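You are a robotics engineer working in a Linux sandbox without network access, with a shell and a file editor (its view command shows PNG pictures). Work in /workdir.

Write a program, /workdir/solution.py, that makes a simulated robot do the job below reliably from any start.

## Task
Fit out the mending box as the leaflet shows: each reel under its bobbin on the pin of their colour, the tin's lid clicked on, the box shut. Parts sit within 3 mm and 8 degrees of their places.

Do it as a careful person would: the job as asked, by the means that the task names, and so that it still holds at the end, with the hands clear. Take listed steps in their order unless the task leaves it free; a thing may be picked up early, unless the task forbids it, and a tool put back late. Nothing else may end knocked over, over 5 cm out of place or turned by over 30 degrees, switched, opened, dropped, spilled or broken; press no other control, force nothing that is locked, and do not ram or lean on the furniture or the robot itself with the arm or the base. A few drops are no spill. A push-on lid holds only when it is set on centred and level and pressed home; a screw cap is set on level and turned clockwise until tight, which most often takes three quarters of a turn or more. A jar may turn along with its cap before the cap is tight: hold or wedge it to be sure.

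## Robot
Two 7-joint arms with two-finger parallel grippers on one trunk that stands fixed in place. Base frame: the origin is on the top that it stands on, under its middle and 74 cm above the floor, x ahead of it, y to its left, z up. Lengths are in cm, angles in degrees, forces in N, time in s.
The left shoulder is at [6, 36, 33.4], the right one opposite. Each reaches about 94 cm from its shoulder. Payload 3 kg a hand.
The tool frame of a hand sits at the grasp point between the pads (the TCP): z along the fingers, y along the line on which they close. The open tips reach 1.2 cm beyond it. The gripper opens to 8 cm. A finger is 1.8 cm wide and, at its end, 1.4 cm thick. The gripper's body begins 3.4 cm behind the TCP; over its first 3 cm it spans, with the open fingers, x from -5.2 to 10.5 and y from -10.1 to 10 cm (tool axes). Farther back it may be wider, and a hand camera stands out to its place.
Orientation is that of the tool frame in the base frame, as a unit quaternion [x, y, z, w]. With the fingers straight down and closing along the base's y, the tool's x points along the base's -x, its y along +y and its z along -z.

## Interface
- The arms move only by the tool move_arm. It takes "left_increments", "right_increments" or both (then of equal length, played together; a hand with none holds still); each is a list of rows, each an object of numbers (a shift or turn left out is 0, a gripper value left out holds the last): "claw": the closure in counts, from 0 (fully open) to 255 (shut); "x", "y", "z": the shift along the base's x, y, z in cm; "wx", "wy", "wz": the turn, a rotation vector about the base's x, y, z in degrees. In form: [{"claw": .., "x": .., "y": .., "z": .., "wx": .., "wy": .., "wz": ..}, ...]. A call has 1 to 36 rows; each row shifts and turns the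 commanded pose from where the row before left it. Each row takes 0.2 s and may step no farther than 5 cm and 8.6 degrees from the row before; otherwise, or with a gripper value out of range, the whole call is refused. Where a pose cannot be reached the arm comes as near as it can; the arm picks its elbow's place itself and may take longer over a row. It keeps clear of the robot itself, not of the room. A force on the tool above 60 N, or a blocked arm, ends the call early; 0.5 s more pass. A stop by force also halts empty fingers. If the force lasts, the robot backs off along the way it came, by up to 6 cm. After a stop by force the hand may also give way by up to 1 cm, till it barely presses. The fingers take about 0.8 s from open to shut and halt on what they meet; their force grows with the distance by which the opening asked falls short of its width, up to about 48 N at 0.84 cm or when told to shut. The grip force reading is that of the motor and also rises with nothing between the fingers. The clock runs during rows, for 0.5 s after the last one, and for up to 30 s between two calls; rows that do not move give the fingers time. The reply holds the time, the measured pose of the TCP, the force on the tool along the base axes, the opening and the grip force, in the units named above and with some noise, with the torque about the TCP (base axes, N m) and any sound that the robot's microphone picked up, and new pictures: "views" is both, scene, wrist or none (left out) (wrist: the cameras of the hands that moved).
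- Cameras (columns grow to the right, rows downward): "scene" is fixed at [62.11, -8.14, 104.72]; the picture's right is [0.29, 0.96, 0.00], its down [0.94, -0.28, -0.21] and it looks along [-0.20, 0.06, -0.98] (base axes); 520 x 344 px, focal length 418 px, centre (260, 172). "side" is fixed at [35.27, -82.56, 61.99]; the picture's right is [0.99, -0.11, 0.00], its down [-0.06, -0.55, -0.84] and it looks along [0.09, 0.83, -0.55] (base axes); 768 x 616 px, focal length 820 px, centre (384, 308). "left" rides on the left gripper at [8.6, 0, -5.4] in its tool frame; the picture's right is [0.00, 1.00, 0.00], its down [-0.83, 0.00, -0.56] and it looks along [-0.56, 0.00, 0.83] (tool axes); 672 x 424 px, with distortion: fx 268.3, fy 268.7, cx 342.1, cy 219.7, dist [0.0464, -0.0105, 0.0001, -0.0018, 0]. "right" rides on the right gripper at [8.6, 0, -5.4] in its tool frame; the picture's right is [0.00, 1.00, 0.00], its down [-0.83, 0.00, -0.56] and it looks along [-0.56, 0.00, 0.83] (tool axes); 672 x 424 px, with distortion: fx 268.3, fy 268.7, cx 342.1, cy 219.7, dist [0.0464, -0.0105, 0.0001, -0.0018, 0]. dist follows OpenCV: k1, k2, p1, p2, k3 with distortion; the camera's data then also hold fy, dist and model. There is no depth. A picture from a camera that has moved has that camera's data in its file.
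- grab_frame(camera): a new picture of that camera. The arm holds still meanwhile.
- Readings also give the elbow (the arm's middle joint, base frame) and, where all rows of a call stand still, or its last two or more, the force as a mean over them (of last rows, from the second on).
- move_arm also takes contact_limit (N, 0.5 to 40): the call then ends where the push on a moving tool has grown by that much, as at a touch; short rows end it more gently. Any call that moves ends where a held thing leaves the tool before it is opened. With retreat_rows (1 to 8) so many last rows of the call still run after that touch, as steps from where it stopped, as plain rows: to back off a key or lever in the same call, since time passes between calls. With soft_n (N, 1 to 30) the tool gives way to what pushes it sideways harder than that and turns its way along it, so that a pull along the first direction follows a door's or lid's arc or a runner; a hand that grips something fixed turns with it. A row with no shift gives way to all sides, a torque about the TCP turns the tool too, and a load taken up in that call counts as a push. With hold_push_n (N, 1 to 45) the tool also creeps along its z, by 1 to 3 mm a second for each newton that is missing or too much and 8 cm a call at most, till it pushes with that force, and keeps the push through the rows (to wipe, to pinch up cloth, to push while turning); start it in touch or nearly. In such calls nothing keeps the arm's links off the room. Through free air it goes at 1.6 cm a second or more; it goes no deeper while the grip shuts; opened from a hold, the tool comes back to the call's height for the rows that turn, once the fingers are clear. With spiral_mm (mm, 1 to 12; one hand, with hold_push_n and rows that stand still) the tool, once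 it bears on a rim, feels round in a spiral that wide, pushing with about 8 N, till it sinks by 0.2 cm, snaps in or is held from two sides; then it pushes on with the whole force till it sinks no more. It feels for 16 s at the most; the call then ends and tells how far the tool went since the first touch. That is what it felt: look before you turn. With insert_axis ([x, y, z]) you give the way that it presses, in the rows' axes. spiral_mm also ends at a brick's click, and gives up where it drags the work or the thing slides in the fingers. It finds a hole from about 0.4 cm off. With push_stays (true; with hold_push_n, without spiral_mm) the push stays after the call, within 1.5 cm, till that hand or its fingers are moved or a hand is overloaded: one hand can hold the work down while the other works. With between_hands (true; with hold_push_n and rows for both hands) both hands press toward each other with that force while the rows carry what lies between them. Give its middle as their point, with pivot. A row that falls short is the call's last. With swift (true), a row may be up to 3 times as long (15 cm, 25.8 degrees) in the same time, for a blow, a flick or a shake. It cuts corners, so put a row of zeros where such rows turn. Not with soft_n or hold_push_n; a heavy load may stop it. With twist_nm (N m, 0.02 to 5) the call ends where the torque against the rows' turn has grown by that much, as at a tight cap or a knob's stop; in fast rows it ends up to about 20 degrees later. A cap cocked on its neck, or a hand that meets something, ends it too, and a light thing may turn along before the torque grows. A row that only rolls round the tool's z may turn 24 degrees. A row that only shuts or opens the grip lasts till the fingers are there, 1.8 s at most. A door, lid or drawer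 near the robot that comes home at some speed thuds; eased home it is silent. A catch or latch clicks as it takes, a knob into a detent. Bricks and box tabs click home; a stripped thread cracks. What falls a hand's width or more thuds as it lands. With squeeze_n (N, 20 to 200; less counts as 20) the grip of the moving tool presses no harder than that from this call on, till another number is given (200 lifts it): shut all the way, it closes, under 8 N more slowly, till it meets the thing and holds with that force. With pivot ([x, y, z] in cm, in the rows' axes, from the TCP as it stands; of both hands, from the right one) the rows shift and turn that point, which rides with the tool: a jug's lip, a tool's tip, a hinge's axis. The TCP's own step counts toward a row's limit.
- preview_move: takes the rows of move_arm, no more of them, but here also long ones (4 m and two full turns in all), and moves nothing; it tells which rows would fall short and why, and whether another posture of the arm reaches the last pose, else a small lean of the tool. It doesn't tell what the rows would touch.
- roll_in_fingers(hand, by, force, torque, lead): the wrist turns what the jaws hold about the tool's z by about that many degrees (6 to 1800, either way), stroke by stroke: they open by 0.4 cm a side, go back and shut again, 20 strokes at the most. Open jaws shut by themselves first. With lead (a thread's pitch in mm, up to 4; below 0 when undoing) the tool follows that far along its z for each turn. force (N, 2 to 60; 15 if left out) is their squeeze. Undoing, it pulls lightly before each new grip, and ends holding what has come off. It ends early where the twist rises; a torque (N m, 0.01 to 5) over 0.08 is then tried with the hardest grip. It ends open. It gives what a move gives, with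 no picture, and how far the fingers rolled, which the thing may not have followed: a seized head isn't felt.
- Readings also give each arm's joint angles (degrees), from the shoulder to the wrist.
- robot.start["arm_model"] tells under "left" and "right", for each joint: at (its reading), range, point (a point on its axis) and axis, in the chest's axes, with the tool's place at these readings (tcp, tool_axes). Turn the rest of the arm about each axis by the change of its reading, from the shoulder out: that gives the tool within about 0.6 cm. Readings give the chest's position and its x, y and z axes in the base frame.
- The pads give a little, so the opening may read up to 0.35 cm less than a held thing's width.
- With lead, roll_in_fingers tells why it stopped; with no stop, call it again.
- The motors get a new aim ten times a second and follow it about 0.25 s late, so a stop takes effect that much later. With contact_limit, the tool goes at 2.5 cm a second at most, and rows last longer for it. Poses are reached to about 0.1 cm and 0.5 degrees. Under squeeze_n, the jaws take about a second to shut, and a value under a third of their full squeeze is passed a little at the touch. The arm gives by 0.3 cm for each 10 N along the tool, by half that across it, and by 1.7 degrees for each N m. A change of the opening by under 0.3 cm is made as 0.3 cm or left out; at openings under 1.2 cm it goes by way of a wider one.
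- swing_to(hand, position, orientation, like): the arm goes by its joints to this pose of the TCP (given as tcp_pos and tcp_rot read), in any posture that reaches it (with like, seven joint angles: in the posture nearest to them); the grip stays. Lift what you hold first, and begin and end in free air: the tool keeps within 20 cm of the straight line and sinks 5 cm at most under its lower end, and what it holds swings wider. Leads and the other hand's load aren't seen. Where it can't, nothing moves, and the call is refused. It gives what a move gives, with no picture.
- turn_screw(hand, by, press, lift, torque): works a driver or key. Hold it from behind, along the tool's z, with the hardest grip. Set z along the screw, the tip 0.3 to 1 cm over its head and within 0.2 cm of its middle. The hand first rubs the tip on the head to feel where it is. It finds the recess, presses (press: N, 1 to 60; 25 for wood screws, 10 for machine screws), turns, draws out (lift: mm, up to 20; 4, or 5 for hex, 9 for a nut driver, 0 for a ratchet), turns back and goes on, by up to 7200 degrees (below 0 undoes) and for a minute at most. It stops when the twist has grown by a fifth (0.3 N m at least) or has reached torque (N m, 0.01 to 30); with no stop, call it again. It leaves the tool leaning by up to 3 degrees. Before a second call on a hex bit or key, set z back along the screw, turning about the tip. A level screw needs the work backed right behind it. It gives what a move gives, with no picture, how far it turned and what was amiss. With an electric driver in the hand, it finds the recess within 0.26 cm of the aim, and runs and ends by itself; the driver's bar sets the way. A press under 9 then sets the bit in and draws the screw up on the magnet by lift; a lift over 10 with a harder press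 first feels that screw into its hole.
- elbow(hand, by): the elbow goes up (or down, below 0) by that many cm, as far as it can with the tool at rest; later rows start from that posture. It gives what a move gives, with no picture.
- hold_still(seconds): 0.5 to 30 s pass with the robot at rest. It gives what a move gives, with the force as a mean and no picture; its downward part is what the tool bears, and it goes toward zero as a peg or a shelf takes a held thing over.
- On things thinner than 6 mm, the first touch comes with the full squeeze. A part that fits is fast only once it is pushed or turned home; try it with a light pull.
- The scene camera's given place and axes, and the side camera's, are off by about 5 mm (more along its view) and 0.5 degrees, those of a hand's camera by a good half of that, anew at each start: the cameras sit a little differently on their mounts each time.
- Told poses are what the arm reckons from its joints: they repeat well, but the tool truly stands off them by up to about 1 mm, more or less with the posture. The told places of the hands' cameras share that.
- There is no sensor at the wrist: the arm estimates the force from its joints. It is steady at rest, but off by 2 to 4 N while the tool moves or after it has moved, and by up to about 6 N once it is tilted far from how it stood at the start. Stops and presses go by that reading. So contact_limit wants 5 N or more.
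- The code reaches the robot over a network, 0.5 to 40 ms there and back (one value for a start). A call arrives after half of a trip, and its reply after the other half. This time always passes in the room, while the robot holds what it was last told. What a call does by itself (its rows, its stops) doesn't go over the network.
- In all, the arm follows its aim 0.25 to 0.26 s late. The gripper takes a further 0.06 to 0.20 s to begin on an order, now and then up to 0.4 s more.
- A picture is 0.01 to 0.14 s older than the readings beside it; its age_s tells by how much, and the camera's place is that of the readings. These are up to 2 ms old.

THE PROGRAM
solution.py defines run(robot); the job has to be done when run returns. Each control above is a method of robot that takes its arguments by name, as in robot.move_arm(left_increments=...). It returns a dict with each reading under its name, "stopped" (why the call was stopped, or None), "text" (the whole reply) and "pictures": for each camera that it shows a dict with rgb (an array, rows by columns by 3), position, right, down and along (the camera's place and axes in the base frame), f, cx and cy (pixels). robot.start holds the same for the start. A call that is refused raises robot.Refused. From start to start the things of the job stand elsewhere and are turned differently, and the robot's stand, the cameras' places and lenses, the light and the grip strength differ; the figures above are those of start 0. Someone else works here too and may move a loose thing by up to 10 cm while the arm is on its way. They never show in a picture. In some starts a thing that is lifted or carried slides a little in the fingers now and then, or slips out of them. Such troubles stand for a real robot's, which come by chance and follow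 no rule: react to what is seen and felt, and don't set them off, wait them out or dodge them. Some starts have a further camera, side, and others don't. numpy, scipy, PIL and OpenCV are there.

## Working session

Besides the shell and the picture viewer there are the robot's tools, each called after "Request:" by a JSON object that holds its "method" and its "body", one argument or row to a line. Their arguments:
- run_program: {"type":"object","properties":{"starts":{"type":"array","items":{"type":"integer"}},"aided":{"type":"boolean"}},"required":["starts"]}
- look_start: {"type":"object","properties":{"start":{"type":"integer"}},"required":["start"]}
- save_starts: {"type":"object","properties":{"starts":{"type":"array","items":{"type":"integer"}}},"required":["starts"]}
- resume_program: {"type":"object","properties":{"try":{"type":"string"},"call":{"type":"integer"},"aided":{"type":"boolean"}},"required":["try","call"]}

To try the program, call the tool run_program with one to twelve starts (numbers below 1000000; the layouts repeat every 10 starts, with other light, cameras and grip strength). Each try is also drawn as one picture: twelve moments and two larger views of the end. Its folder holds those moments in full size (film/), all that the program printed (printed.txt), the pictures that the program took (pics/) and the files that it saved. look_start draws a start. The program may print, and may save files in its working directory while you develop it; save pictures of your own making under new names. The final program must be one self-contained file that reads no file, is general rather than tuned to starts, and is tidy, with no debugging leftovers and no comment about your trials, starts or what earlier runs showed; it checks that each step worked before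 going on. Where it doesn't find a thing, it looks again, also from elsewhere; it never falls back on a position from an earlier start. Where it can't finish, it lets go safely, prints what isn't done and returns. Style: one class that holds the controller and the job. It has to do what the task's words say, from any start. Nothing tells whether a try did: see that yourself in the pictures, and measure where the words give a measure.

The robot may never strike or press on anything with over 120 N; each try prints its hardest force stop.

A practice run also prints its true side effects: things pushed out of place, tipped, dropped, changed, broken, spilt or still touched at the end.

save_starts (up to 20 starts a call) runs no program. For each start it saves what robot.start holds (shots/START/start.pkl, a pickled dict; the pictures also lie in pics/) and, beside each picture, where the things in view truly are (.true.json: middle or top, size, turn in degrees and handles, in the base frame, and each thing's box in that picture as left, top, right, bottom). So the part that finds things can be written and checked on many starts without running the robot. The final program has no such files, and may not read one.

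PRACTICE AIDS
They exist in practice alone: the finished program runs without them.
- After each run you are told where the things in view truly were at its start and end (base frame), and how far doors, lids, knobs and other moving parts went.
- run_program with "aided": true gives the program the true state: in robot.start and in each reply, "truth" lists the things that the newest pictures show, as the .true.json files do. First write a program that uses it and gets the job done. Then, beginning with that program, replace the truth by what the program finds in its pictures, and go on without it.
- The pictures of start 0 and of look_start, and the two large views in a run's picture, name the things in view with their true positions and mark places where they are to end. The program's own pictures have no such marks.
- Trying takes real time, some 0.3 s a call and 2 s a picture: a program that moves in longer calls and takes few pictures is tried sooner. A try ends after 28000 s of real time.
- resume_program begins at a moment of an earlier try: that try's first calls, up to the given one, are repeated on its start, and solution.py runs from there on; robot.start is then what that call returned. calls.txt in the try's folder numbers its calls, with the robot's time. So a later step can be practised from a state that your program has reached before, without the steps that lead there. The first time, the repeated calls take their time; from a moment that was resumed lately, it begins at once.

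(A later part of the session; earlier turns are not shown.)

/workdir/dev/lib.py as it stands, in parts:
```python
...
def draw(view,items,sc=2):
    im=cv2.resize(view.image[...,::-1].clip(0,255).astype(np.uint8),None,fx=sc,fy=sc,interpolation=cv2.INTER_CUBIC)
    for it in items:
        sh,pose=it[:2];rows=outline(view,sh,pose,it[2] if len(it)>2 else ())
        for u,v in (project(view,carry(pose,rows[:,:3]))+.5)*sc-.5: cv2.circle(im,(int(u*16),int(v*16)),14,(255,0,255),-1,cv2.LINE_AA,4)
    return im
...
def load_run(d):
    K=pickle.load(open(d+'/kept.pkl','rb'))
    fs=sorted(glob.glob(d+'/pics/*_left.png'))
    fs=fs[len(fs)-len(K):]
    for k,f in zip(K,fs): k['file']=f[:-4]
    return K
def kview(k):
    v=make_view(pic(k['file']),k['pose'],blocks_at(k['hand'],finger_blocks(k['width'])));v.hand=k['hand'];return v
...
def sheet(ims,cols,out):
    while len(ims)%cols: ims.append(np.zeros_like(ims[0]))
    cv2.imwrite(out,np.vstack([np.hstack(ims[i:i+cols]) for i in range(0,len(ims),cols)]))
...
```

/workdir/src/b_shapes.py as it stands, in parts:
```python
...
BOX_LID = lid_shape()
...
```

```bash
cd /workdir && cat dev/lg.sh; cat dev/lib.py | head -120; sed -n '/grasp worth/,$p' runs/013_start27/log.txt | cut -c1-220 | head -70
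```

```text
#!/bin/bash
# lg.sh rundir from to : log lines of views from..to, shortened
awk -v a=$2 -v b=$3 '{v=substr($1,3)+0; if(v>=a&&v<=b)print}' $1/log.txt | grep -vE "${4:-settle}" | sed -e 's/ axis//g' -e "s/ (left hand)': 'the force on the tool changed by as much'//" -e 's/  */ /g' -e 's/| e0.*//' | cut -c1-170
import json,time,glob,pickle,sys
exec(''.join(open('/workdir/src/'+f).read() for f in sorted(__import__('os').listdir('/workdir/src')) if f.endswith('.py')))
np.set_printoptions(precision=2,suppress=True,linewidth=170)
def pic(p):
    c=json.load(open(p+'.json'));c['rgb']=cv2.imread(p+'.png')[...,::-1].copy();return c
def draw(view,items,sc=2):
    im=cv2.resize(view.image[...,::-1].clip(0,255).astype(np.uint8),None,fx=sc,fy=sc,interpolation=cv2.INTER_CUBIC)
    for it in items:
        sh,pose=it[:2];rows=outline(view,sh,pose,it[2] if len(it)>2 else ())
        for u,v in (project(view,carry(pose,rows[:,:3]))+.5)*sc-.5: cv2.circle(im,(int(u*16),int(v*16)),14,(255,0,255),-1,cv2.LINE_AA,4)
    return im
def true_box(s):
    L=[t for f in glob.glob(f'/workdir/shots/{s%10}/pics/*.true.json') for t in json.load(open(f))['things'] if t['name']=='long divider'][0]
    return frame(*L['centre'][:2],L['foot_top_z'][0]+.52,L['yaw'])@frame(0,13)

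def load_run(d):
    K=pickle.load(open(d+'/kept.pkl','rb'))
    fs=sorted(glob.glob(d+'/pics/*_left.png'))
    fs=fs[len(fs)-len(K):]
    for k,f in zip(K,fs): k['file']=f[:-4]
    return K
def kview(k):
    v=make_view(pic(k['file']),k['pose'],blocks_at(k['hand'],finger_blocks(k['width'])));v.hand=k['hand'];return v
def crop(view,shape,pose,blocks=(),half=70,size=420,over=True):
    u,v=project(view,carry(pose,shape.middle)).astype(int);sc=size//(2*half)
    im=draw(view,[(shape,pose,blocks)] if over else [],sc)
    im=cv2.copyMakeBorder(im,size,size,size,size,cv2.BORDER_CONSTANT)
    u=int(np.clip(u,0,671));v=int(np.clip(v,0,423))
    return im[size+v*sc-size//2:size+v*sc+size//2,size+u*sc-size//2:size+u*sc+size//2].copy()
def sheet(ims,cols,out):
    while len(ims)%cols: ims.append(np.zeros_like(ims[0]))
    cv2.imwrite(out,np.vstack([np.hstack(ims[i:i+cols]) for i in range(0,len(ims),cols)]))
TRUE={'pincushion':'pincushion','tape measure':'round tape measure','wax cake':'thread wax cake','button tin':'button tin','thimble':'thimble'}
for c in PINS: TRUE[c+' reel']=c+' cotton reel';TRUE[c+' bobbin']=c+' wound bobbin'
def drops(pattern):
    out=[]
    for d in sorted(glob.glob(pattern)):
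        K=load_run(d);names=[]
        for k in K:
            if k.get('dropped') and k['dropped'] not in names: names.append(k['dropped'])
        for n in names:
            ks=[k for k in K if k.get('dropped')==n];tr=None
            for k in ks:
                T=k['truth'];T=T['things'] if isinstance(T,dict) else T
                tr=next((t for t in T or [] if t['name']==TRUE.get(n)),tr)
            out.append((d,n,ks,tr))
    return out

def log(*parts):
    out, parts = [], list(parts)
    while parts:
        p = parts.pop(0)
        if isinstance(p, list) and p and isinstance(p[0], Record):
            ref = parts.pop(0) if parts and getattr(parts[0], "shape", None) == (4, 4) else np.eye(4)
            for s in p:
                d = inverse(ref) @ s.pose
                out.append(f"e{s.edges:.2f} c{s.colours:.2f} n{s.seen} {d[:3, 3]} yaw {yaw_of(d):.0f}")
        else: out.append(f"{p:.2f}" if isinstance(p, float) else str(p))
    LOGGED.append(' '.join(out))
LOGGED=[]
def offline(k):
    """A job without a robot, in the state of a kept record."""
    j=MendingBox.__new__(MendingBox);j.things=kit();j.box=k['box'];j.mount=k['mount'];j.hand=j.aim=k['hand'];j.held=None;j.feet=k.get('feet',[])
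    st=pickle.load(open('/workdir/shots/0/start.pkl','rb'));j.robot=Record(start=st);j.reply=dict(left_gripper_width=k['width'])
    j.shoulders={s:np.array(st['arm_model'][s]['point'][0]) for s in ('left','right')}
    j.lay_out_room(k['mat']@frame(z=-BOX_FOOT));j.T={t.name:t for t in j.things}
    for t in j.things: t.pose=k['poses'][t.name];t.lost=t.name in k['lost'];t.done=t.name in k['done']
    return j
[v8]   grasp worth 4.76 drawback 0.00 open 4.40 tilt 0.00 in hand 0.00 [0.   0.   4.75]
[v9]   locate e0.69 c1.00 [ 0.05 -0.01 -0.03] yaw -0.0 axis [0. 0.] still 0.64
[v10]   low 202 e0.65 c1.00 [-0.01  0.02 -0.01] yaw 0.1 axis [0. 0.]
[v10]     settle [-0.09  0.06  0.07] [ 0.45 -0.1  -0.21]
[v10]   gripped 2.95 49.20 [ 0.08  0.   -4.82]
[v11]   in hand e0.53 c0.99 [ 0.09  0.   -4.82] yaw -89.8 axis [-0.  0.] | e0.63 c0.99 [ 0.07 -0.03 -4.82] yaw -89.9 axis [-0.   0.4]
[v11]   place yaw -90.07 4.72
[v12]   in hand e0.64 c1.00 [ 0.08 -0.03 -4.82] yaw -89.8 axis [-0.1  0.4]
[v12]   track box 211 e0.63 c0.00 [-0.03 -0.02  0.01] yaw 0.0 axis [0. 0.]
[v12]     settle [-0.09 -0.01  0.12] [ 0.21 -0.43  0.13]
[v12]     settle [ 0.04  0.   -0.05] [0.23 0.34 0.13]
[v12]     settle [0.02 0.02 0.  ] [-0.19 -0.11 -0.28]
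[v12]   NOTE 90.70 {'stopped in row 5 (left hand)': 'the force on the tool changed by as much'} [0.1, 0.5, 1.9]
[v12]   inserted [ 0.06 -0.02  0.36] [0.1, 0.5, 1.9] 2.95
[v12]   NOTE 107.60 {'the left tool went since the first touch': '[-0.41, -0.34, -0.4]'} [4.2, -1.6, 11.5]
[v12] TEXT 001, 0.0] | right_ft_force: [1.1, 0.5, -0.7] | right_mean force: [1.2, 0.51, -0.6] | right_wrist_torque: [-0.03, 0.08, -0.01] | right_gripper_width: 8.0 | right_grasp_force: 0.0 | right_joint angles: [-6.5, -2
[v12]   NOTE 108.70 {'stopped in row 3 (left hand)': 'the force on the tool changed by as much'} [1.8, 0.9, 2.2]
[v12] RESULT spiral (0.2, 0, 0, 0) 0.36 [-0.11 -0.57 -0.06]
[v13]   in hand e0.43 c0.98 [ 0.06 -0.03 -4.82] yaw -89.7 axis [0.  0.4]
[v13]   place yaw -90.31 4.72
[v14]   in hand e0.45 c1.00 [ 0.05 -0.03 -4.81] yaw -89.7 axis [0.1 0.5]
[v14]   track box 44 e0.91 c0.00 [-0.52 -0.39 -0.01] yaw -0.5 axis [0. 0.]
[v14]     settle [-0.06 -0.   -0.01] [-0.05  0.02  0.16]
[v14]     settle [0.07 0.08 0.04] [-0.05  0.02  0.16]
[v14]     settle [-0.01 -0.01 -0.02] [-0.1  -0.13  0.16]
[v14]   NOTE 118.50 {'stopped in row 6 (left hand)': 'the force on the tool changed by as much'} [-0.5, 0.0, 0.1]
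[v14]   inserted [ 0.03 -0.13  0.32] [-0.5, 0.0, 0.1] 2.92
[v14]   NOTE 135.40 {'the left tool went since the first touch': '[-0.79, -0.09, -0.36]'} [5.1, 1.0, 7.7]
[v14] TEXT 01, 0.0] | right_ft_force: [1.2, 0.2, -0.1] | right_mean force: [1.27, 0.36, -0.08] | right_wrist_torque: [-0.02, 0.1, 0.03] | right_gripper_width: 8.0 | right_grasp_force: 0.0 | right_joint angles: [-6.6, -25
[v14]   NOTE 136.60 {'stopped in row 3 (left hand)': 'the force on the tool changed by as much'} [2.5, 0.9, 1.8]
[v14] RESULT spiral (0, 0.2, 0, 0) 0.32 [-0.51 -0.82 -0.04]
[v15]   in hand e0.34 c0.98 [ 0.05 -0.03 -4.81] yaw -89.8 axis [-0.   0.5] | SLID e0.51 c0.98 [-0.11 -0.04 -4.77] yaw -89.5 axis [2.  0.5]
[v15]   place yaw -90.46 4.72
[v16]   in hand e0.51 c1.00 [-0.08 -0.04 -4.77] yaw -89.5 axis [1.7 0.5]
[v16]   track box 159 e0.06 c0.00 [-0.06  0.01  0.  ] yaw 0.1 axis [0. 0.]
[v16] box []
```

```bash
cd /workdir && for r in runs/012_start*; do echo "#### $r"; sed -n "/== box's lid/,\$p" $r/log.txt | grep -E "track box|inserted|pushed|in hand|result|TROUBLE|place yaw" | cut -c1-200 | head -14; done 2>/dev/null | head -130
```

```text
#### runs/012_start20
[v128]   grasp worth 4.77 drawback 0.00 open 4.40 tilt 0.00 in hand 0.00 [0.   0.   4.75]
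[v131]   in hand e0.64 c1.00 [ 0.03  0.   -4.74] yaw -89.9 axis [ 0. -0.] | e0.64 c0.99 [ 0.02 -0.   -4.74] yaw -89.9 axis [-0.  -0.1]
[v131]   place yaw -90.12 4.72
[v132]   in hand e0.65 c1.00 [ 0.02  0.   -4.74] yaw -89.9 axis [-0.  -0.1]
[v132]   track box 166 e0.62 c0.00 [-0.04 -0.04  0.01] yaw 0.1 axis [0. 0.]
[v133]   in hand e0.64 c1.00 [ 0.02  0.   -4.74] yaw -89.9 axis [-0.  -0.1]
[v133]   inserted [ 0.03 -0.04  0.04] [-0.3, -0.3, 0.7] 2.93
[v134]   in hand e0.61 c1.00 [ 0.03  0.   -4.74] yaw -89.9 axis [-0.1 -0.1]
[v135]   result 185 e0.67 c1.00 [-0.04 -0.01  0.04] yaw 0.0 axis [0.  0.1]
#### runs/012_start21
[v128]   grasp worth 4.76 drawback 0.00 open 4.40 tilt 0.00 in hand 0.00 [0.   0.   4.75]
[v131]   in hand e0.58 c1.00 [ 0.01  0.   -4.67] yaw -89.6 axis [-0. -0.] | e0.68 c1.00 [ 0.01  0.01 -4.65] yaw -89.6 axis [ 0.1 -0.1]
[v131]   place yaw -90.36 4.72
[v132]   in hand e0.64 c1.00 [ 0.01  0.01 -4.64] yaw -89.6 axis [ 0.  -0.1]
[v132]   track box 194 e0.79 c0.00 [-0.05  0.03  0.01] yaw 0.0 axis [0. 0.]
[v133]   in hand e0.65 c1.00 [ 0.    0.01 -4.64] yaw -89.6 axis [ 0.  -0.1]
[v133]   inserted [0.01 0.02 0.01] [-0.8, -0.1, -1.2] 3.00
[v134]   in hand e0.63 c1.00 [ 0.    0.01 -4.64] yaw -89.6 axis [ 0.  -0.1]
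[v135]   result 186 e0.71 c1.00 [ 0.01 -0.02  0.02] yaw 0.0 axis [-0.1  0.1]
#### runs/012_start22
[v128]   grasp worth 4.76 drawback 0.00 open 4.40 tilt 0.00 in hand 0.00 [0.   0.   4.75]
[v131]   in hand e0.58 c1.00 [-0.01 -0.   -4.79] yaw -90.2 axis [-0.  0.] | e0.58 c1.00 [-0.01 -0.   -4.8 ] yaw -90.2 axis [-0. -0.]
[v131]   place yaw -89.81 4.73
[v132]   in hand e0.59 c1.00 [-0.01 -0.   -4.8 ] yaw -90.2 axis [-0.  0.]
[v132]   track box 168 e0.66 c0.00 [-0.03 -0.06  0.01] yaw 0.1 axis [0. 0.]
[v133]   in hand e0.57 c1.00 [-0.01 -0.   -4.8 ] yaw -90.2 axis [-0.  0.]
[v133]   inserted [-0.    0.   -0.02] [0.2, 0.5, -1.7] 2.95
[v134]   in hand e0.57 c1.00 [ 0.    0.   -4.79] yaw -90.2 axis [-0.2 -0. ]
[v135]   result 187 e0.67 c1.00 [-0.04 -0.02 -0.01] yaw -0.1 axis [0.  0.1]
#### runs/012_start23
[v129]   grasp worth 4.76 drawback 0.00 open 4.40 tilt 0.00 in hand 0.00 [0.   0.   4.75]
[v132]   in hand e0.65 c1.00 [-0.02 -0.   -4.73] yaw -90.1 axis [0. 0.] | e0.65 c1.00 [-0.02 -0.01 -4.73] yaw -90.1 axis [-0.   0.1]
[v132]   place yaw -89.88 4.72
[v133]   in hand e0.41 c1.00 [-0.02 -0.01 -4.74] yaw -90.2 axis [-0.2  0.1] | SLID e0.54 c1.00 [-0.47 -0.05 -4.61] yaw -90.1 axis [1.9 0.3]
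[v133]   track box 44 e0.93 c0.00 [-0.02  0.03  0.03] yaw -0.0 axis [0. 0.]
[v134]   in hand e0.46 c0.99 [-0.48 -0.05 -4.61] yaw -90.1 axis [2.1 0.3]
[v134]   inserted [-0.02 -0.04  0.85] [0.3, -0.1, -1.2] 2.95
[v135]   in hand e0.41 c0.99 [-0.47 -0.06 -4.61] yaw -90.1 axis [2.2 0.3] | SLID e0.52 c0.99 [-0.55 -0.04 -4.65] yaw -90.0 axis [3.9 0.4]
[v135]   place yaw -90.02 4.72
[v136]   in hand e0.47 c1.00 [-0.54 -0.04 -4.65] yaw -90.0 axis [3.8 0.4]
[v136]   track box 86 e0.64 c0.00 [ 0.01 -0.02 -0.04] yaw 0.0 axis [0. 0.]
[v137]   in hand e0.48 c0.99 [-0.55 -0.04 -4.65] yaw -90.0 axis [3.9 0.4]
[v137]   inserted [ 0.11 -0.07  0.84] [0.1, -0.3, 0.8] 2.95
[v138]   in hand e0.42 c0.99 [-0.55 -0.04 -4.65] yaw -90.0 axis [4.1 0.4]
#### runs/012_start24
[v128]   grasp worth 4.75 drawback 0.00 open 4.40 tilt 0.00 in hand 0.00 [0.   0.   4.75]
[v131]   in hand e0.67 c1.00 [-0.    0.   -4.75] yaw -90.1 axis [-0.3 -0. ] | e0.67 c1.00 [-0.    0.01 -4.75] yaw -90.1 axis [-0.3 -0.1]
[v131]   place yaw -89.90 4.74
[v132]   in hand e0.67 c1.00 [-0.01  0.01 -4.75] yaw -90.1 axis [-0.3 -0.1]
[v132]   track box 132 e0.46 c0.00 [ 0.11 -0.33 -0.  ] yaw 1.1 axis [0. 0.]
[v133]   in hand e0.65 c1.00 [-0.01  0.01 -4.75] yaw -90.1 axis [-0.3 -0.1]
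[v133]   inserted [ 0.09 -0.02  0.58] [-2.5, -0.1, -1.4] 2.97
[v134]   in hand e0.44 c1.00 [-0.02  0.01 -4.75] yaw -90.2 axis [-0.3 -0.1]
[v134]   place yaw -89.79 4.73
[v135]   in hand e0.44 c1.00 [-0.02  0.01 -4.75] yaw -90.2 axis [-0.3 -0.1]
[v135]   track box 204 e0.73 c0.00 [-0.13  0.23 -0.  ] yaw -1.1 axis [0. 0.]
[v136]   in hand e0.47 c1.00 [-0.02  0.01 -4.75] yaw -90.2 axis [-0.2 -0.1]
[v136]   inserted [ 0.   -0.06 -0.  ] [-1.0, -1.0, 1.5] 2.96
[v137]   in hand e0.59 c1.00 [-0.01  0.01 -4.75] yaw -90.1 axis [-0.2 -0.1]
#### runs/012_start25
[v139]   grasp worth 4.75 drawback 0.00 open 4.40 tilt 0.00 in hand 0.00 [0.   0.   4.75]
[v142]   in hand e0.63 c1.00 [ 0.02 -0.   -4.81] yaw -90.1 axis [-0.2  0. ] | e0.70 c1.00 [ 0.03 -0.02 -4.78] yaw -90.1 axis [-0.3  0.2]
[v142]   place yaw -89.87 4.73
[v143]   in hand e0.66 c1.00 [ 0.02 -0.02 -4.78] yaw -90.1 axis [-0.3  0.2]
[v143]   track box 171 e0.74 c0.00 [ 0.02 -0.01  0.02] yaw 0.0 axis [0. 0.]
[v144]   in hand e0.66 c0.99 [ 0.02 -0.02 -4.78] yaw -90.2 axis [-0.3  0.2]
[v144]   inserted [-0.01 -0.    0.01] [-1.7, -0.3, -2.8] 2.94
[v145]   in hand e0.63 c0.99 [ 0.01 -0.02 -4.77] yaw -90.2 axis [-0.2  0.2]
[v146]   result 192 e0.60 c1.00 [ 0.02 -0.01 -0.05] yaw 0.1 axis [0.  0.4]
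#### runs/012_start26
#### runs/012_start27
#### runs/012_start28
#### runs/012_start29
[v128]   grasp worth 4.75 drawback 0.00 open 4.40 tilt 0.00 in hand 0.00 [0.   0.   4.75]
[v131]   in hand e0.45 c0.99 [-0.02  0.   -4.77] yaw -90.0 axis [-0.2 -0. ] | e0.56 c0.99 [ 0.04  0.03 -4.79] yaw -90.2 axis [-0.1 -0.3]
[v131]   place yaw -89.77 4.72
[v132]   in hand e0.58 c1.00 [ 0.04  0.03 -4.79] yaw -90.4 axis [-0.1 -0.3]
[v132]   track box 174 e0.66 c0.00 [ 0.06  0.   -0.01] yaw -0.0 axis [0. 0.]
[v133]   in hand e0.56 c1.00 [ 0.04  0.03 -4.78] yaw -90.4 axis [-0.1 -0.3]
[v133]   inserted [-0.   -0.01  0.04] [3.1, -0.9, -1.6] 2.93
[v134]   in hand e0.56 c1.00 [ 0.06  0.03 -4.78] yaw -90.4 axis [-0.3 -0.3]
[v135]   result 230 e0.60 c1.00 [0.03 0.02 0.13] yaw -0.1 axis [ 0.2 -0.2]
#### runs/012_start30
[v128]   grasp worth 4.76 drawback 0.00 open 4.40 tilt 0.00 in hand 0.00 [0.   0.   4.75]
[v131]   in hand e0.64 c1.00 [-0.02  0.   -4.78] yaw -90.1 axis [ 0.1 -0. ] | e0.66 c1.00 [-0.01  0.   -4.78] yaw -90.0 axis [ 0.1 -0. ]
[v131]   place yaw -89.99 4.71
[v132]   in hand e0.59 c1.00 [-0.01  0.   -4.78] yaw -90.0 axis [ 0.1 -0. ]
[v132]   track box 59 e0.72 c0.00 [ 0.   -0.02  0.04] yaw 0.0 axis [0. 0.]
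[v133]   in hand e0.63 c0.99 [-0.01  0.   -4.77] yaw -90.0 axis [ 0.1 -0. ]
[v133]   inserted [-0.01 -0.01  0.03] [0.3, -0.5, -2.7] 2.93
[v134]   in hand e0.65 c0.99 [-0.    0.   -4.77] yaw -90.1 axis [ 0. -0.]
[v135]   result 181 e0.69 c1.00 [-0.02 -0.01  0.02] yaw 0.1 axis [-0.1  0.1]
#### runs/012_start31
[v139]   grasp worth 4.76 drawback 0.00 open 4.40 tilt 0.00 in hand 0.00 [0.   0.   4.75]
[v142]   in hand e0.56 c0.99 [ 0.02 -0.   -4.72] yaw -90.0 axis [-0.2  0. ] | e0.64 c0.99 [ 0.02 -0.01 -4.73] yaw -90.0 axis [-0.2  0.2]
[v142]   place yaw -90.01 4.72
[v143]   in hand e0.42 c1.00 [ 0.02 -0.01 -4.73] yaw -90.1 axis [-0.2  0.2]
[v143]   track box 172 e0.63 c0.00 [-0.06 -0.02  0.01] yaw 0.0 axis [0. 0.]
[v144]   in hand e0.47 c1.00 [ 0.03 -0.02 -4.73] yaw -90.1 axis [-0.1  0.2]
[v144]   inserted [ 0.06 -0.05  0.72] [-1.6, 0.9, 0.9] 2.96
[v145]   in hand e0.45 c0.99 [ 0.03 -0.02 -4.73] yaw -90.2 axis [-0.1  0.2]
[v145]   place yaw -89.81 4.72
[v146]   in hand e0.43 c1.00 [ 0.04 -0.02 -4.73] yaw -90.3 axis [-0.2  0.2]
[v146]   track box 173 e0.63 c0.00 [-0.05 -0.01  0.06] yaw -0.0 axis [0. 0.]
[v147]   in hand e0.47 c1.00 [ 0.04 -0.02 -4.73] yaw -90.4 axis [-0.1  0.2]
[v147]   inserted [ 0.08 -0.04  0.65] [-1.6, 1.1, 0.8] 2.96
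[v148]   in hand e0.46 c1.00 [ 0.04 -0.02 -4.73] yaw -90.5 axis [-0.1  0.2]
```

```bash
cd /workdir && sed -i "s/j.shoulders={s:np.array(st\['arm_model'\]\[s\]\['point'\]\[0\])/j.shoulders={s:np.array(st['arm_model'][s]['point'][0][:2])/" dev/lib.py && cat dev/v1.py && cat dev/build.py && cat dev/t10.py; sed -n "/== box's lid/,\$p" runs/012_start31/log.txt | grep -E "track box|inserted|pushed|in hand|result|TROUBLE" | cut -c1-200 | tail -12
```

```text
exec(open('/workdir/dev/lib.py').read())
# v1.py rundir ids... : whole views with held thing's outline
K=load_run(sys.argv[1]);T={t.name:t for t in kit()};ims=[]
for i in map(int,sys.argv[2:]):
    k=K[i];v=kview(k);n=K[min(i+1,len(K)-1)]
    items=[(T[k['held']].shape,k['hand']@n['in_hand'])] if k['held'] else []
    im=draw(v,items,1);cv2.putText(im,str(i),(5,20),0,.7,(0,255,255),2);ims.append(im)
sheet(ims,2,'/workdir/dev/a.png')
import os,sys
src=''.join(open('/workdir/src/'+f).read() for f in sorted(os.listdir('/workdir/src')) if f.endswith('.py'))
if 'final' in sys.argv: src=''.join(l for l in src.splitlines(True) if '#DBG' not in l)
else:
    src+=open('/workdir/dev/debug_tail.py').read()
    for extra in sys.argv[1:]: src+=open(extra).read()
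compile(src,'solution.py','exec');open('/workdir/solution.py','w').write(src)
exec(open('/workdir/dev/lib.py').read())
for d in sorted(glob.glob('runs/012_*')):
    K=load_run(d);j=offline(K[8]);j.told_mount=j.mount=K[0]['told_mount'];j.box=K[0]['box'];it=iter(K[:5]);j.look_down=lambda *a:kview(next(it));LOGGED.clear()
    print(d[9:],j.calibrate(),LOGGED[-2][12:],LOGGED[-1].split('wobble')[0],LOGGED[-1][-20:])
[v154] TROUBLE it did not go into its place
[v155]   in hand e0.49 c0.98 [ 0.03 -0.02 -4.73] yaw -90.7 axis [0.3 0.2]
[v155]   inserted [0.07 0.08 0.04] [-1.0, 2.0, 0.6] 2.96
[v156]   track box 693 e0.53 c0.00 [ 0.14  0.01 -0.11] yaw -0.0 axis [0. 0.]
[v160]   grasp worth 4.76 drawback 0.00 open 4.40 tilt 0.11 in hand 0.00 [0.   0.   4.75]
[v163]   in hand e0.59 c0.99 [-0.05  0.   -4.75] yaw -90.0 axis [ 0.3 -0. ] | e0.67 c0.99 [-0.05  0.01 -4.73] yaw -90.0 axis [ 0.3 -0.1]
[v164]   in hand e0.66 c0.99 [-0.06  0.01 -4.73] yaw -90.0 axis [ 0.3 -0.1]
[v164]   track box 166 e0.63 c0.00 [-0.02 -0.04 -0.03] yaw 0.0 axis [0. 0.]
[v165]   in hand e0.66 c0.99 [-0.06  0.01 -4.73] yaw -90.0 axis [ 0.2 -0.1]
[v165]   inserted [-0.02  0.    0.05] [-1.1, 0.9, 1.1] 2.96
[v166]   in hand e0.56 c0.99 [-0.06  0.01 -4.73] yaw -90.0 axis [ 0.3 -0.1]
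[v167]   result 223 e0.62 c0.99 [-0.03  0.01  0.05] yaw -0.2 axis [0.  0.1]
```

```bash
cd /workdir && cat > dev/t11.py <<'E'
exec(open('/workdir/dev/lib.py').read())
ims=[]
for d,ids in (('runs/012_start31',(142,143)),('runs/012_start23',(132,133))):
    K=load_run(d)
    ih=K[ids[1]]['in_hand']
    for i in ids:
        k=K[i];v=kview(k)
        im=draw(v,[(BOX_LID,k['hand']@ih)],2);im=cv2.resize(im,None,fx=.7,fy=.7,interpolation=cv2.INTER_AREA);ims.append(im)
sheet(ims,2,'dev/a.png')
E
python3 dev/t11.py; (time python3 dev/t10.py) 2>&1 | cut -c1-200
```

```text
start20 True 5 [0.16 0.33 0.49] 0.06 0.51 mount [-0.044, 0.101, -0.452, 0.147, 0.05, 0.508]  [56, 56, 56, 56, 56]
start21 True 5 [0.19 0.36 0.52] 0.06 0.32 mount [0.325, 0.062, -0.028, 0.049, -0.026, 0.314]  [56, 56, 56, 56, 56]
start22 True 5 [0.15 0.31 0.46] 0.07 0.34 mount [-0.171, 0.17, -0.341, 0.004, -0.251, 0.271]  [56, 56, 55, 56, 55]
start23 True 5 [0.27 0.44 0.54] 0.03 0.16 mount [-0.103, -0.067, 0.162, 0.141, -0.082, -0.125]  [56, 56, 56, 56, 56]
start24 True 5 [0.19 0.36 0.51] 0.06 0.51 mount [-0.02, -0.134, -0.136, -0.05, 0.075, 0.505]  [56, 48, 56, 56, 56]
start25 True 5 [0.26 0.44 0.54] 0.07 0.36 mount [0.027, 0.015, 0.3, -0.362, 0.086, 0.083]  [56, 56, 56, 56, 56]
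start26 True 5 [0.17 0.34 0.49] 0.07 0.86 mount [0.277, 0.306, -0.865, 0.188, 0.134, -0.226]  [54, 56, 56, 56, 56]
start27 True 5 [0.27 0.45 0.56] 0.04 0.33 mount [0.184, -0.171, 0.329, 0.045, -0.32, -0.1]  [56, 56, 56, 56, 56]
start28 True 5 [0.15 0.32 0.47] 0.14 0.59 mount [0.217, 0.012, -0.595, 0.181, 0.039, 0.114]  [56, 56, 56, 56, 56]
start29 True 5 [0.18 0.37 0.54] 0.06 0.33 mount [-0.024, 0.328, -0.12, 0.259, -0.166, 0.014]  [56, 56, 56, 56, 56]
start30 True 5 [0.17 0.35 0.52] 0.04 0.55 mount [0.428, 0.233, -0.554, 0.132, -0.009, -0.025]  [45, 42, 56, 56, 56]
start31 True 5 [0.15 0.31 0.46] 0.05 0.34 mount [-0.085, -0.037, 0.075, -0.13, -0.096, 0.336]  [56, 56, 56, 56, 56]

real	1m30.479s
user	1m41.080s
sys	0m8.700s
```

View /workdir/dev/a.png

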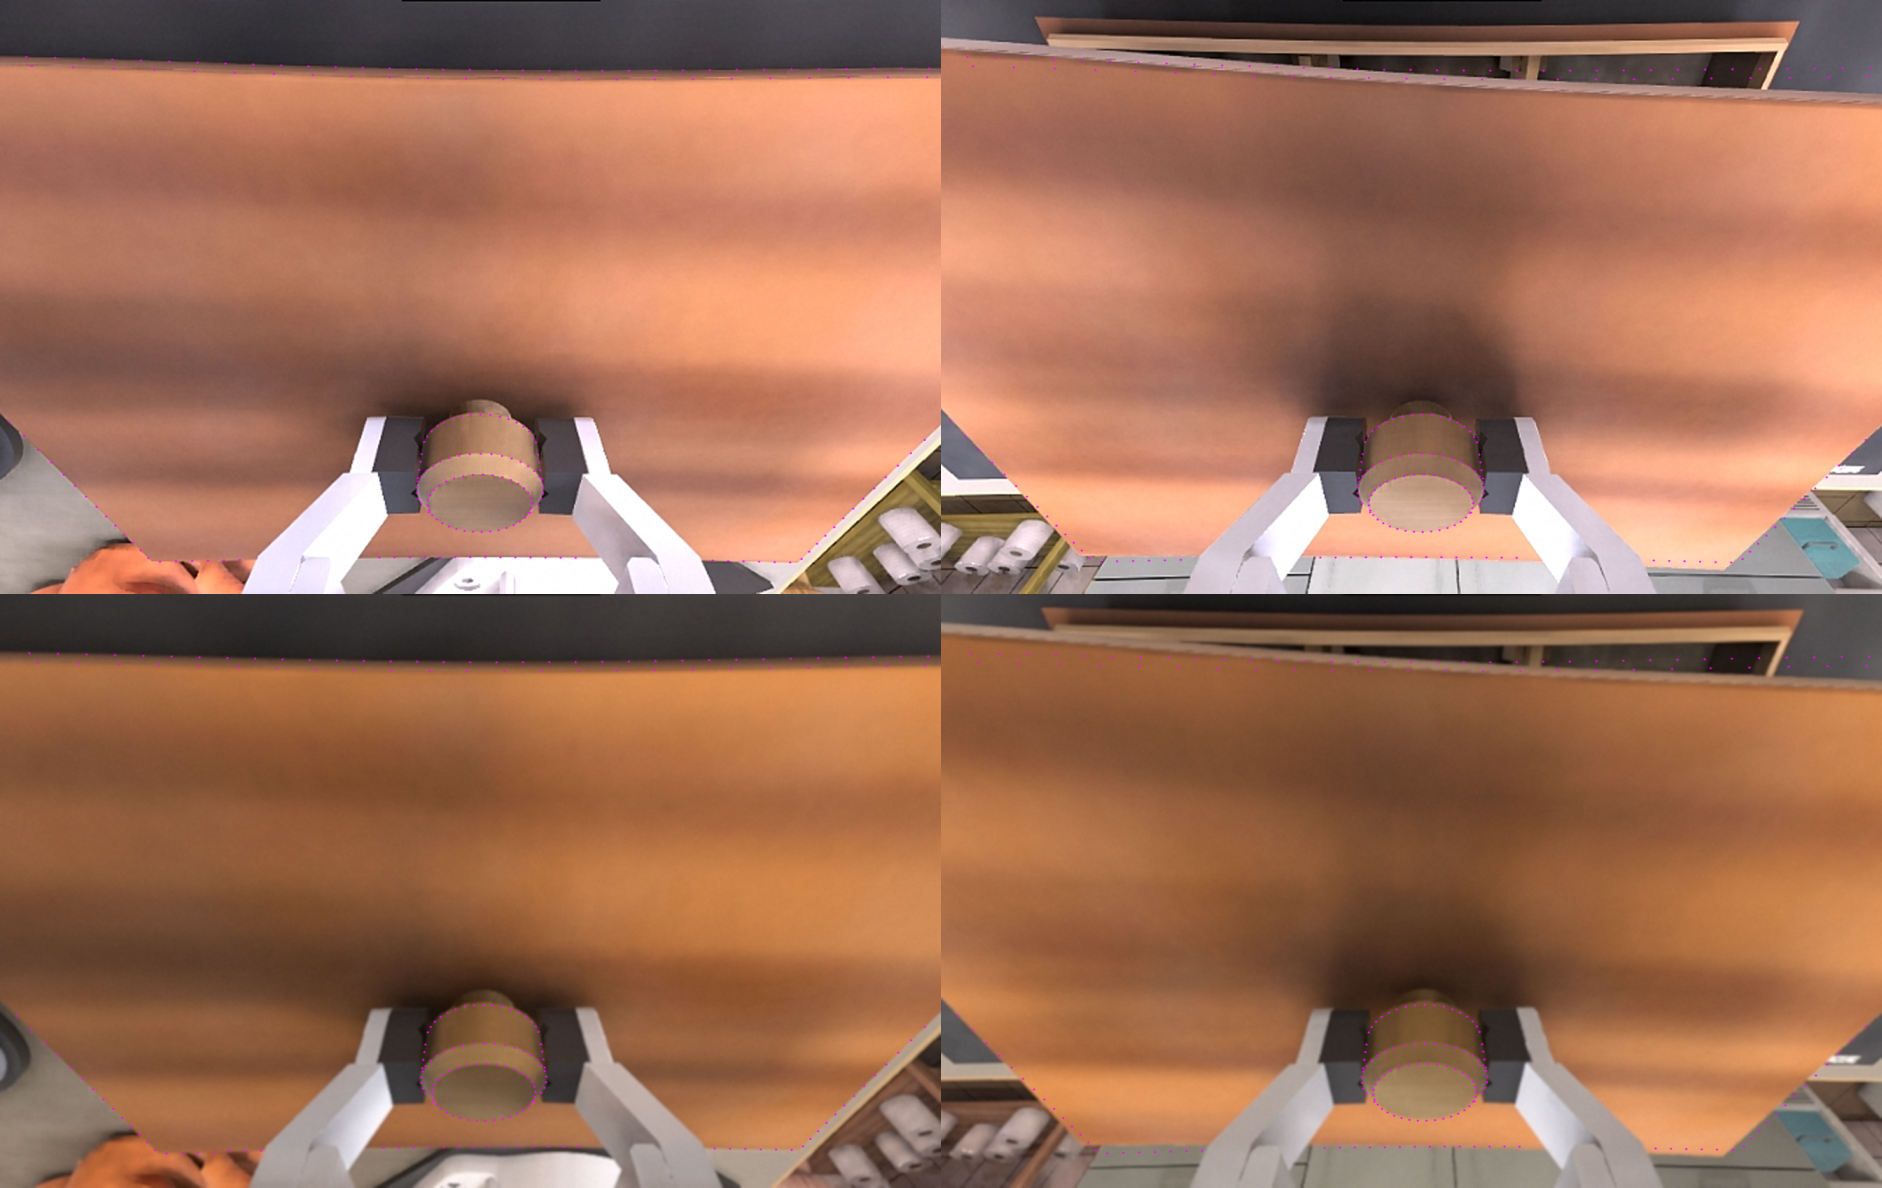

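```bash
cd /workdir && for r in runs/011_* runs/012_start*; do awk -v r=${r#runs/} '/==/{n=$3" "$4} /SLID/{print r, n, $0}' $r/log.txt; done | grep -v "box's" | sed -e 's/  */ /g' -e 's/in hand//' -e 's/yaw [-0-9.]* axis//g' | cut -c1-200; cat dev/debug_tail.py
```

```text
012_start21 tin's lid [v123]  e0.33 c0.94 [ 0.02 -0. -1.33]  [-0. -0.] | SLID e0.69 c0.94 [ 0.03 -0. -1.25]  [ 0.2 -0. ]
012_start24 pincushion 357.90 [v102]  e0.34 c0.84 [-0.07 -0.01 -1.92]  [0. 0.] | SLID e0.44 c0.86 [-0.19 -0.01 -1.89]  [2.9 0.1]
012_start25 yellow bobbin [v78]  e0.42 c0.95 [-0.01 -0. -1.4 ]  [-0.3 0. ] | SLID e0.55 c0.95 [ 0.48 -0. -1.68]  [-4.5 0. ]
012_start25 green bobbin [v85]  e0.46 c0.96 [ 0. -0.01 -1.39]  [ 0.1 -0. ] | SLID e0.58 c0.99 [ 0.5 -0.01 -1.69]  [-4. -0.]
012_start30 wax cake [v93]  e0.13 c0.36 [-0.06 0. -1.93]  [-0. -0.1] | SLID e0.42 c0.36 [-0.13 0.01 -2.23]  [ 1.2 -0. ]
012_start30 pincushion 368.30 [v102]  e0.31 c0.75 [-0.07 -0. -1.93]  [-0.1 -0. ] | SLID e0.48 c0.73 [-0.14 0. -1.91]  [ 2.4 -0. ]


import pickle, time
_LOG = open("log.txt", "w")
_KEPT = []
_T0 = time.time()
np.set_printoptions(precision=2, suppress=True, linewidth=200)
_PLAIN = set()


def log(*parts):
    out, parts = [], list(parts)
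    while parts:
        p = parts.pop(0)
        if isinstance(p, list) and p and isinstance(p[0], Record):
            ref = parts.pop(0) if parts and getattr(parts[0], "shape", None) == (4, 4) else np.eye(4)
            for s in p:
                d = inverse(ref) @ s.pose
                out.append(f"e{s.edges:.2f} c{s.colours:.2f} {d[:3, 3]} yaw {yaw_of(d):.1f} axis {np.degrees(np.arcsin(d[:2, 2].clip(-1, 1))).round(1)}{' DOWN' * bool(d[2, 2] < -.5)}")
        else:
            out.append(f"{p:.2f}" if isinstance(p, float) else str(p))
    print(f"[v{len(_KEPT) - 1}]", *out, file=_LOG, flush=True)


def note(job, options):
    extra = {k: v for k, v in job.reply.items() if k not in job.robot.start and "allow a turn" not in k and "mean force" not in k and k not in ("truth", "stops so far")}
    if extra:
        log("  NOTE", job.reply["clock"], {k: str(v)[:40] for k, v in extra.items()}, job.reply["left_ft_force"])
    elif not options and np.linalg.norm(job.aim[:3, 3] - job.hand[:3, 3]) > 0.5:
        log("  SHORT", job.reply["clock"], job.aim[:3, 3] - job.hand[:3, 3], job.reply["left_joint angles"])


def keep(job, view):
    _KEPT.append(dict(hand=view.hand, pose=view.pose, width=job.width, box=job.box, mat=job.mat,
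                      mount=job.mount, told_mount=job.told_mount, joints=job.reply["left_joint angles"],
                      clock=job.reply["clock"], held=job.held and job.held.name, wall=time.time() - _T0,
                      in_hand=None if job.in_hand is None else job.in_hand.copy(),
                      poses={t.name: t.pose for t in job.things}, lost=[t.name for t in job.things if t.lost], aim=job.aim, feet=job.feet, truth=job.reply.get("truth"), done=[t.name for t in job.things if t.done]))
    pickle.dump(_KEPT, open("kept.pkl", "wb"))
```

```bash
cd /workdir && for r in runs/011_* runs/012_start27 runs/012_start28; do echo "#### $r"; grep -E "==|seek|drag|TROUBLE|grasp worth|DROP" $r/log.txt | sed -e 's/  */ /g' -e 's/axis \[[^]]*\]//' -e 's/drawback/db/' | cut -c1-125 | head -42; done | head -190
```

```text
#### runs/011_start0
[v8] == long divider 34.10
[v8] grasp worth 4.71 db 0.00 open 1.80 tilt 0.00 in hand 0.00 [0. 0. 2.6]
[v11] TROUBLE DROPPED
[v11] == long divider 69.40
[v16] seek long divider 0.52 e0.52 c1.00 [-0.06 -3.36 1.65] yaw -0.0  tilt 3.52
[v16] grasp worth 4.71 db 0.00 open 1.80 tilt 3.52 in hand 0.00 [0. 0. 2.6]
[v22] == first short divider 135.70
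[v22] grasp worth 4.68 db 0.00 open 1.80 tilt 0.00 in hand 0.00 [ 1.7 -0. 2.6]
[v28] == second short divider 159.80
[v28] grasp worth 4.72 db 0.00 open 1.80 tilt 0.00 in hand 0.00 [ 1.7 -0. 2.6]
#### runs/011_start1
[v8] == long divider 33.50
[v8] grasp worth 4.70 db 0.00 open 1.80 tilt 0.00 in hand 0.00 [0. 0. 2.6]
[v11] TROUBLE DROPPED
[v11] == long divider 67.50
[v16] seek long divider 0.68 e0.68 c1.00 [ -0. -13.02 0.03] yaw -0.2  tilt 0.07
[v16] grasp worth 4.70 db 0.00 open 1.80 tilt 0.07 in hand 0.00 [0. 0. 2.6]
[v22] == first short divider 122.60
[v22] grasp worth 4.68 db 0.00 open 1.80 tilt 0.00 in hand 0.00 [ 1.7 -0. 2.6]
[v28] == second short divider 148.70
[v28] grasp worth 4.71 db 0.00 open 1.80 tilt 0.00 in hand 0.00 [ 1.7 -0. 2.6]
[v31] TROUBLE DROPPED
[v31] == second short divider 161.10
[v36] seek second short divider 0.77 e0.79 c0.98 [ -6.51 -16.51 0.21] yaw 7.7  tilt 70.96
[v36] grasp worth -0.99 db 3.94 open 4.40 tilt 7.04 in hand 78.00 [-1.7 -1.07 1.62]
[v38] TROUBLE the grip missed it
[v38] == second short divider 211.80
[v43] seek second short divider 0.78 e0.81 c0.97 [ -6.81 -17.85 0.24] yaw 0.2  tilt 90.33
[v43] grasp worth 0.17 db 3.34 open 4.40 tilt 0.33 in hand 90.00 [-3.7 -1.08 1.5 ]
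[v46] TROUBLE it slipped out of the fingers
[v46] == second short divider 292.40
[v51] seek second short divider 0.59 e0.59 c1.00 [-15.47 -12.82 6.79] yaw 2.9  tilt 106.88
[v51] grasp worth 2.20 db 2.60 open 4.40 tilt 30.32 in hand 90.00 [ 1.7 -0.6 1.5]
[v52] TROUBLE it is no longer where it was
[v52] == second short divider 332.40
[v57] seek second short divider 0.35 e0.35 c1.00 [-30.12 -5.15 3.62] yaw 90.9  tilt 41.62
[v61] seek second short divider 0.39 e0.39 c1.00 [-18.18 -3.83 5.32] yaw 89.7  tilt 53.36
[v65] seek second short divider 0.41 e0.41 c0.99 [23.82 10.24 2.93] yaw -0.0  DOWN tilt 164.49
[v69] seek second short divider 0.59 e0.66 c1.00 [-13.05 -8.68 6.93] yaw 63.6  tilt 69.84
[v69] grasp worth 2.17 db 2.60 open 4.40 tilt 24.47 in hand 90.00 [1.7 0.6 1.5]
[v70] TROUBLE it is no longer where it was
[v70] == second short divider 496.30
[v75] seek second short divider 0.35 e0.45 c0.77 [-5.35 12.33 2.21] yaw 2.9  tilt 52.04
[v79] seek second short divider 0.43 e0.43 c1.00 [-17.88 -2.94 5.53] yaw 101.7  tilt 55.71
[v83] seek second short divider 0.31 e0.42 c0.75 [23.83 10.18 3.23] yaw 10.4  DOWN tilt 165.62
[v87] seek second short divider 0.75 e0.75 c1.00 [ -1.51 -21.81 7.94] yaw 31.8  tilt 45.94
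[v87] grasp worth 2.64 db 2.14 open 1.80 tilt 29.93 in hand 30.00 [1.7 0.3 2.52]
[v89] TROUBLE the grip missed it
#### runs/011_start5
[v8] == long divider 33.90
[v8] grasp worth 4.70 db 0.00 open 1.80 tilt 0.00 in hand 0.00 [0. 0. 2.6]
[v11] TROUBLE DROPPED
[v11] == long divider 66.60
[v16] seek long divider 0.51 e0.51 c1.00 [0.11 0.09 2.19] yaw 0.7  tilt 4.19
[v16] grasp worth 4.69 db 0.00 open 1.80 tilt 4.19 in hand 0.00 [0. 0. 2.6]
[v22] == first short divider 136.70
[v22] grasp worth 4.68 db 0.00 open 1.80 tilt 0.00 in hand 0.00 [ 1.7 -0. 2.6]
[v25] TROUBLE DROPPED
[v25] == first short divider 151.40
[v30] seek first short divider 0.62 e0.62 c0.99 [-3.98 -3.33 3.94] yaw 82.9  tilt 90.06
[v30] grasp worth 1.87 db 2.86 open 4.40 tilt 3.03 in hand 90.00 [-0.3 -0.6 1.5]
[v33] TROUBLE the right hand missed it
[v33] == first short divider 219.80
[v33] TROUBLE the right hand missed it
[v33] == first short divider 235.50
[v33] TROUBLE the right hand missed it
[v33] == first short divider 251.40
[v33] TROUBLE the right hand missed it
[v33] == first short divider 267.10
[v33] TROUBLE the right hand missed it
#### runs/011_start6
[v8] == long divider 34.00
[v12] seek long divider 0.50 e0.53 c0.95 [ -2.09 -14.74 0.71] yaw -0.1  tilt 37.32
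[v12] grasp worth 3.59 db 1.07 open 1.80 tilt 22.32 in hand 15.00 [-0. -0.16 2.58]
[v14] TROUBLE it is not between the fingers
[v14] == long divider 118.20
[v19] seek long divider 0.71 e0.71 c1.00 [ -0.04 -12.94 0.08] yaw 0.0  tilt 8.97
[v19] grasp worth 4.70 db 0.00 open 1.80 tilt 8.97 in hand 0.00 [0. 0. 2.6]
[v22] TROUBLE DROPPED
[v22] == long divider 178.80
[v27] seek long divider 0.74 e0.74 c1.00 [ 0.01 -5.47 1.31] yaw 0.9  tilt 91.64
[v27] drag [-0.5 0.5 0. ] [0. 0. 1.45] 3.56
[v27] dragged [-0.42 0.28 -0.14] [4.2, -4.1, 5.2]
[v31] seek long divider 0.69 e0.69 c1.00 [-0.03 -5.28 1.25] yaw -0.1  tilt 88.53
[v31] drag [-0.5 0.5 0. ] [0. 0. 1.44] 3.62
[v31] dragged [-0.46 0.38 -0.14] [3.4, -5.6, 6.8]
[v35] seek long divider 0.69 e0.69 c1.00 [-0.03 -5.21 1.26] yaw -0.1  tilt 88.89
[v35] grasp worth -11.61 db 3.08 open 4.40 tilt 1.11 in hand 90.00 [-0. -1.08 1.5 ]
[v36] TROUBLE the fingers met something on their way down
[v36] == long divider 329.60
[v41] seek long divider 0.71 e0.71 c1.00 [-0.04 -5.21 1.22] yaw -0.1  tilt 88.63
[v41] drag [-0.5 0.5 0. ] [0. 0. 1.44] 3.44
[v41] dragged [-0.28 0.36 -0.12] [3.6, -6.3, 7.0]
[v45] seek long divider 0.71 e0.71 c1.00 [-0.06 -5.11 1.23] yaw -0.1  tilt 88.53
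[v45] drag [0. 0. 0.] [0. 0. 1.44] 3.48
[v45] dragged [-0.09 0.22 -0.14] [-1.3, 0.7, 7.2]
[v49] seek long divider 0.70 e0.70 c1.00 [-0.04 -5.13 1.24] yaw -0.1  tilt 88.71
[v49] grasp worth -11.17 db 3.08 open 4.40 tilt 1.29 in hand 90.00 [ 0. -1.08 1.5 ]
[v50] TROUBLE the fingers met something on their way down
[v50] == long divider 471.90
[v55] seek long divider 0.70 e0.70 c1.00 [-0.04 -5.18 1.26] yaw 0.1  tilt 88.89
[v55] drag [-0.5 0.5 0. ] [0. 0. 1.43] 3.57
[v55] dragged [-0.42 0.23 -0.16] [4.5, -4.8, 6.4]
[v59] seek long divider 0.71 e0.71 c1.00 [-0.05 -5.07 1.24] yaw -0.1  tilt 88.56
[v59] drag [0. 0. 0.] [0. 0. 1.44] 3.54
[v59] dragged [-0.14 0.23 -0.15] [-1.3, -0.8, 6.4]
[v63] seek long divider 0.69 e0.69 c1.00 [-0.05 -5.08 1.28] yaw 0.0  tilt 89.21
[v63] grasp worth -11.57 db 3.34 open 4.40 tilt 0.79 in hand 90.00 [-2. -1.08 1.5 ]
[v64] TROUBLE the fingers met something on their way down
[v64] == long divider 613.20
[v69] seek long divider 0.71 e0.71 c1.00 [-0.05 -5.07 1.28] yaw -0.0  tilt 89.52
[v69] drag [-0.5 0.5 0. ] [0. 0. 1.41] 3.54
[v69] dragged [-0.41 0.27 -0.16] [5.5, -5.9, 6.9]
#### runs/012_start27
[v8] == long divider 36.60
[v8] grasp worth 4.70 db 0.00 open 1.80 tilt 0.00 in hand 0.00 [0. 0. 2.6]
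[v11] TROUBLE it slipped out of the fingers
[v11] == long divider 79.40
[v16] seek long divider 0.52 e0.62 c0.84 [-0. -9.14 0.07] yaw -0.1  tilt 0.61
[v16] drag [ 1.67 -1.99 0. ] [ 0.4 -0.4 2.7] 2.56
[v16] dragged [ 1.65 -1.96 -0.97] [0.5, 0.5, 1.1]
[v20] seek long divider 0.82 e0.82 c1.00 [-0.03 -9.13 0.33] yaw 0.2  tilt 90.61
[v20] drag [ 1.67 -1.99 0. ] [0. 0. 1.42] 4.74
[v20] dragged [ 1.72 -2.07 -0.13] [0.1, 1.3, 5.6]
[v24] seek long divider 0.81 e0.81 c1.00 [-0. -9.23 0.33] yaw -0.1  tilt 90.28
[v24] grasp worth -22.01 db 3.08 open 4.40 tilt 0.29 in hand 90.00 [0. 1.08 1.5 ]
[v25] TROUBLE the fingers met something on their way down
[v25] == long divider 235.10
[v30] seek long divider 0.81 e0.81 c1.00 [ 0. -9.23 0.33] yaw -0.0  tilt 90.37
[v30] drag [ 1.03 -1.23 0. ] [0. 0. 1.41] 4.74
[v30] dragged [ 0.97 -1.18 -0.13] [-4.8, 4.3, 7.1]
[v34] seek long divider 0.83 e0.83 c1.00 [ 0.02 -9.23 0.36] yaw -0.1  tilt 90.94
[v34] drag [ 1.03 -1.23 0. ] [0. 0. 1.43] 4.74
[v34] dragged [ 1.03 -1.26 -0.16] [-5.5, 6.8, 8.3]
[v38] seek long divider 0.83 e0.83 c1.00 [ 0. -9.24 0.32] yaw -0.0  tilt 90.59
[v38] grasp worth -22.04 db 3.08 open 4.40 tilt 0.60 in hand 90.00 [0. 1.08 1.5 ]
[v39] TROUBLE the fingers met something on their way down
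[v39] == long divider 391.30
[v44] seek long divider 0.82 e0.82 c1.00 [ 0.01 -9.26 0.3 ] yaw -0.0  tilt 89.66
[v44] drag [ 1.03 -1.23 0. ] [0. 0. 1.41] 4.74
[v44] dragged [ 0.99 -1.3 -0.11] [-1.6, -0.7, 4.8]
[v48] seek long divider 0.81 e0.81 c1.00 [-0.01 -9.25 0.3 ] yaw -0.1  tilt 89.99
[v48] drag [ 1.03 -1.23 0. ] [0. 0. 1.4] 4.74
[v48] dragged [ 1.05 -1.15 -0.09] [-2.3, 2.7, 4.9]
[v52] seek long divider 0.82 e0.82 c1.00 [ 0.02 -9.27 0.32] yaw -0.1  tilt 90.82
[v52] grasp worth -21.93 db 3.34 open 4.40 tilt 0.82 in hand 90.00 [-2. 1.08 1.5 ]
[v53] TROUBLE the fingers met something on their way down
[v53] == long divider 546.80
[v58] seek long divider 0.82 e0.82 c1.00 [ 0.01 -9.27 0.31] yaw -0.0  tilt 90.66
[v58] drag [ 1.03 -1.23 0. ] [0. 0. 1.42] 4.74
[v58] dragged [ 0.94 -1.23 -0.11] [-1.9, 3.0, 5.7]
[v62] seek long divider 0.81 e0.81 c1.00 [ 0.02 -9.28 0.28] yaw -0.1  tilt 89.65
[v62] drag [ 1.03 -1.23 0. ] [0. 0. 1.41] 4.74
[v62] dragged [ 1.05 -1.37 -0.08] [-4.8, 3.0, 7.5]
[v66] seek long divider 0.82 e0.82 c1.00 [ 0.03 -9.3 0.31] yaw -0.0  tilt 89.79
[v66] grasp worth -23.33 db 3.34 open 4.40 tilt 0.21 in hand 90.00 [2. 1.08 1.5 ]
#### runs/012_start28
[v8] == long divider 35.20
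[v8] grasp worth 4.70 db 0.00 open 1.80 tilt 0.00 in hand 0.00 [0. 0. 2.6]
[v14] == first short divider 91.40
[v14] grasp worth 4.67 db 0.00 open 1.80 tilt 0.00 in hand 0.00 [ 1.7 -0. 2.6]
[v17] TROUBLE it slipped out of the fingers
[v17] == first short divider 104.90
[v22] seek first short divider 0.71 e0.72 c0.99 [ 2.61 -10.49 2.91] yaw 41.2  tilt 79.24
[v22] grasp worth 0.58 db 4.20 open 4.40 tilt 21.34 in hand 78.00 [ 3.7 -1.07 1.62]
[v24] TROUBLE the grip missed it
[v24] == first short divider 159.00
[v29] seek first short divider 0.69 e0.70 c0.97 [ 5.64 -11.21 2.81] yaw 64.7  tilt 87.57
[v29] grasp worth 1.88 db 2.86 open 4.40 tilt 20.58 in hand 90.00 [-0.3 -0.6 1.5]
[v37] seek first short divider 0.75 e0.76 c0.98 [ 11.38 -18.5 -0.02] yaw -179.8  tilt 0.44
[v37] grasp worth 4.67 db 0.00 open 1.80 tilt 0.44 in hand 0.00 [-1.7 0. 2.6]
[v40] TROUBLE it slipped out of the fingers
[v40] == first short divider 294.10
[v45] seek first short divider 0.77 e0.80 c0.96 [ 11.12 -17.51 1.12] yaw 3.5  tilt 107.23
[v45] grasp worth 0.74 db 3.94 open 4.40 tilt 5.23 in hand 102.00 [ 1.7 -1.07 1.38]
[v47] TROUBLE the grip missed it
[v47] == first short divider 341.40
[v52] seek first short divider 0.77 e0.77 c1.00 [ 11.19 -16.79 3.04] yaw -75.1  DOWN tilt 179.87
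[v52] TROUBLE it is out of reach
[v52] == first short divider 358.10
[v57] seek first short divider 0.73 e0.73 c1.00 [ 11.21 -16.79 2.95] yaw 16.7  DOWN tilt 179.37
[v57] TROUBLE it is out of reach
```

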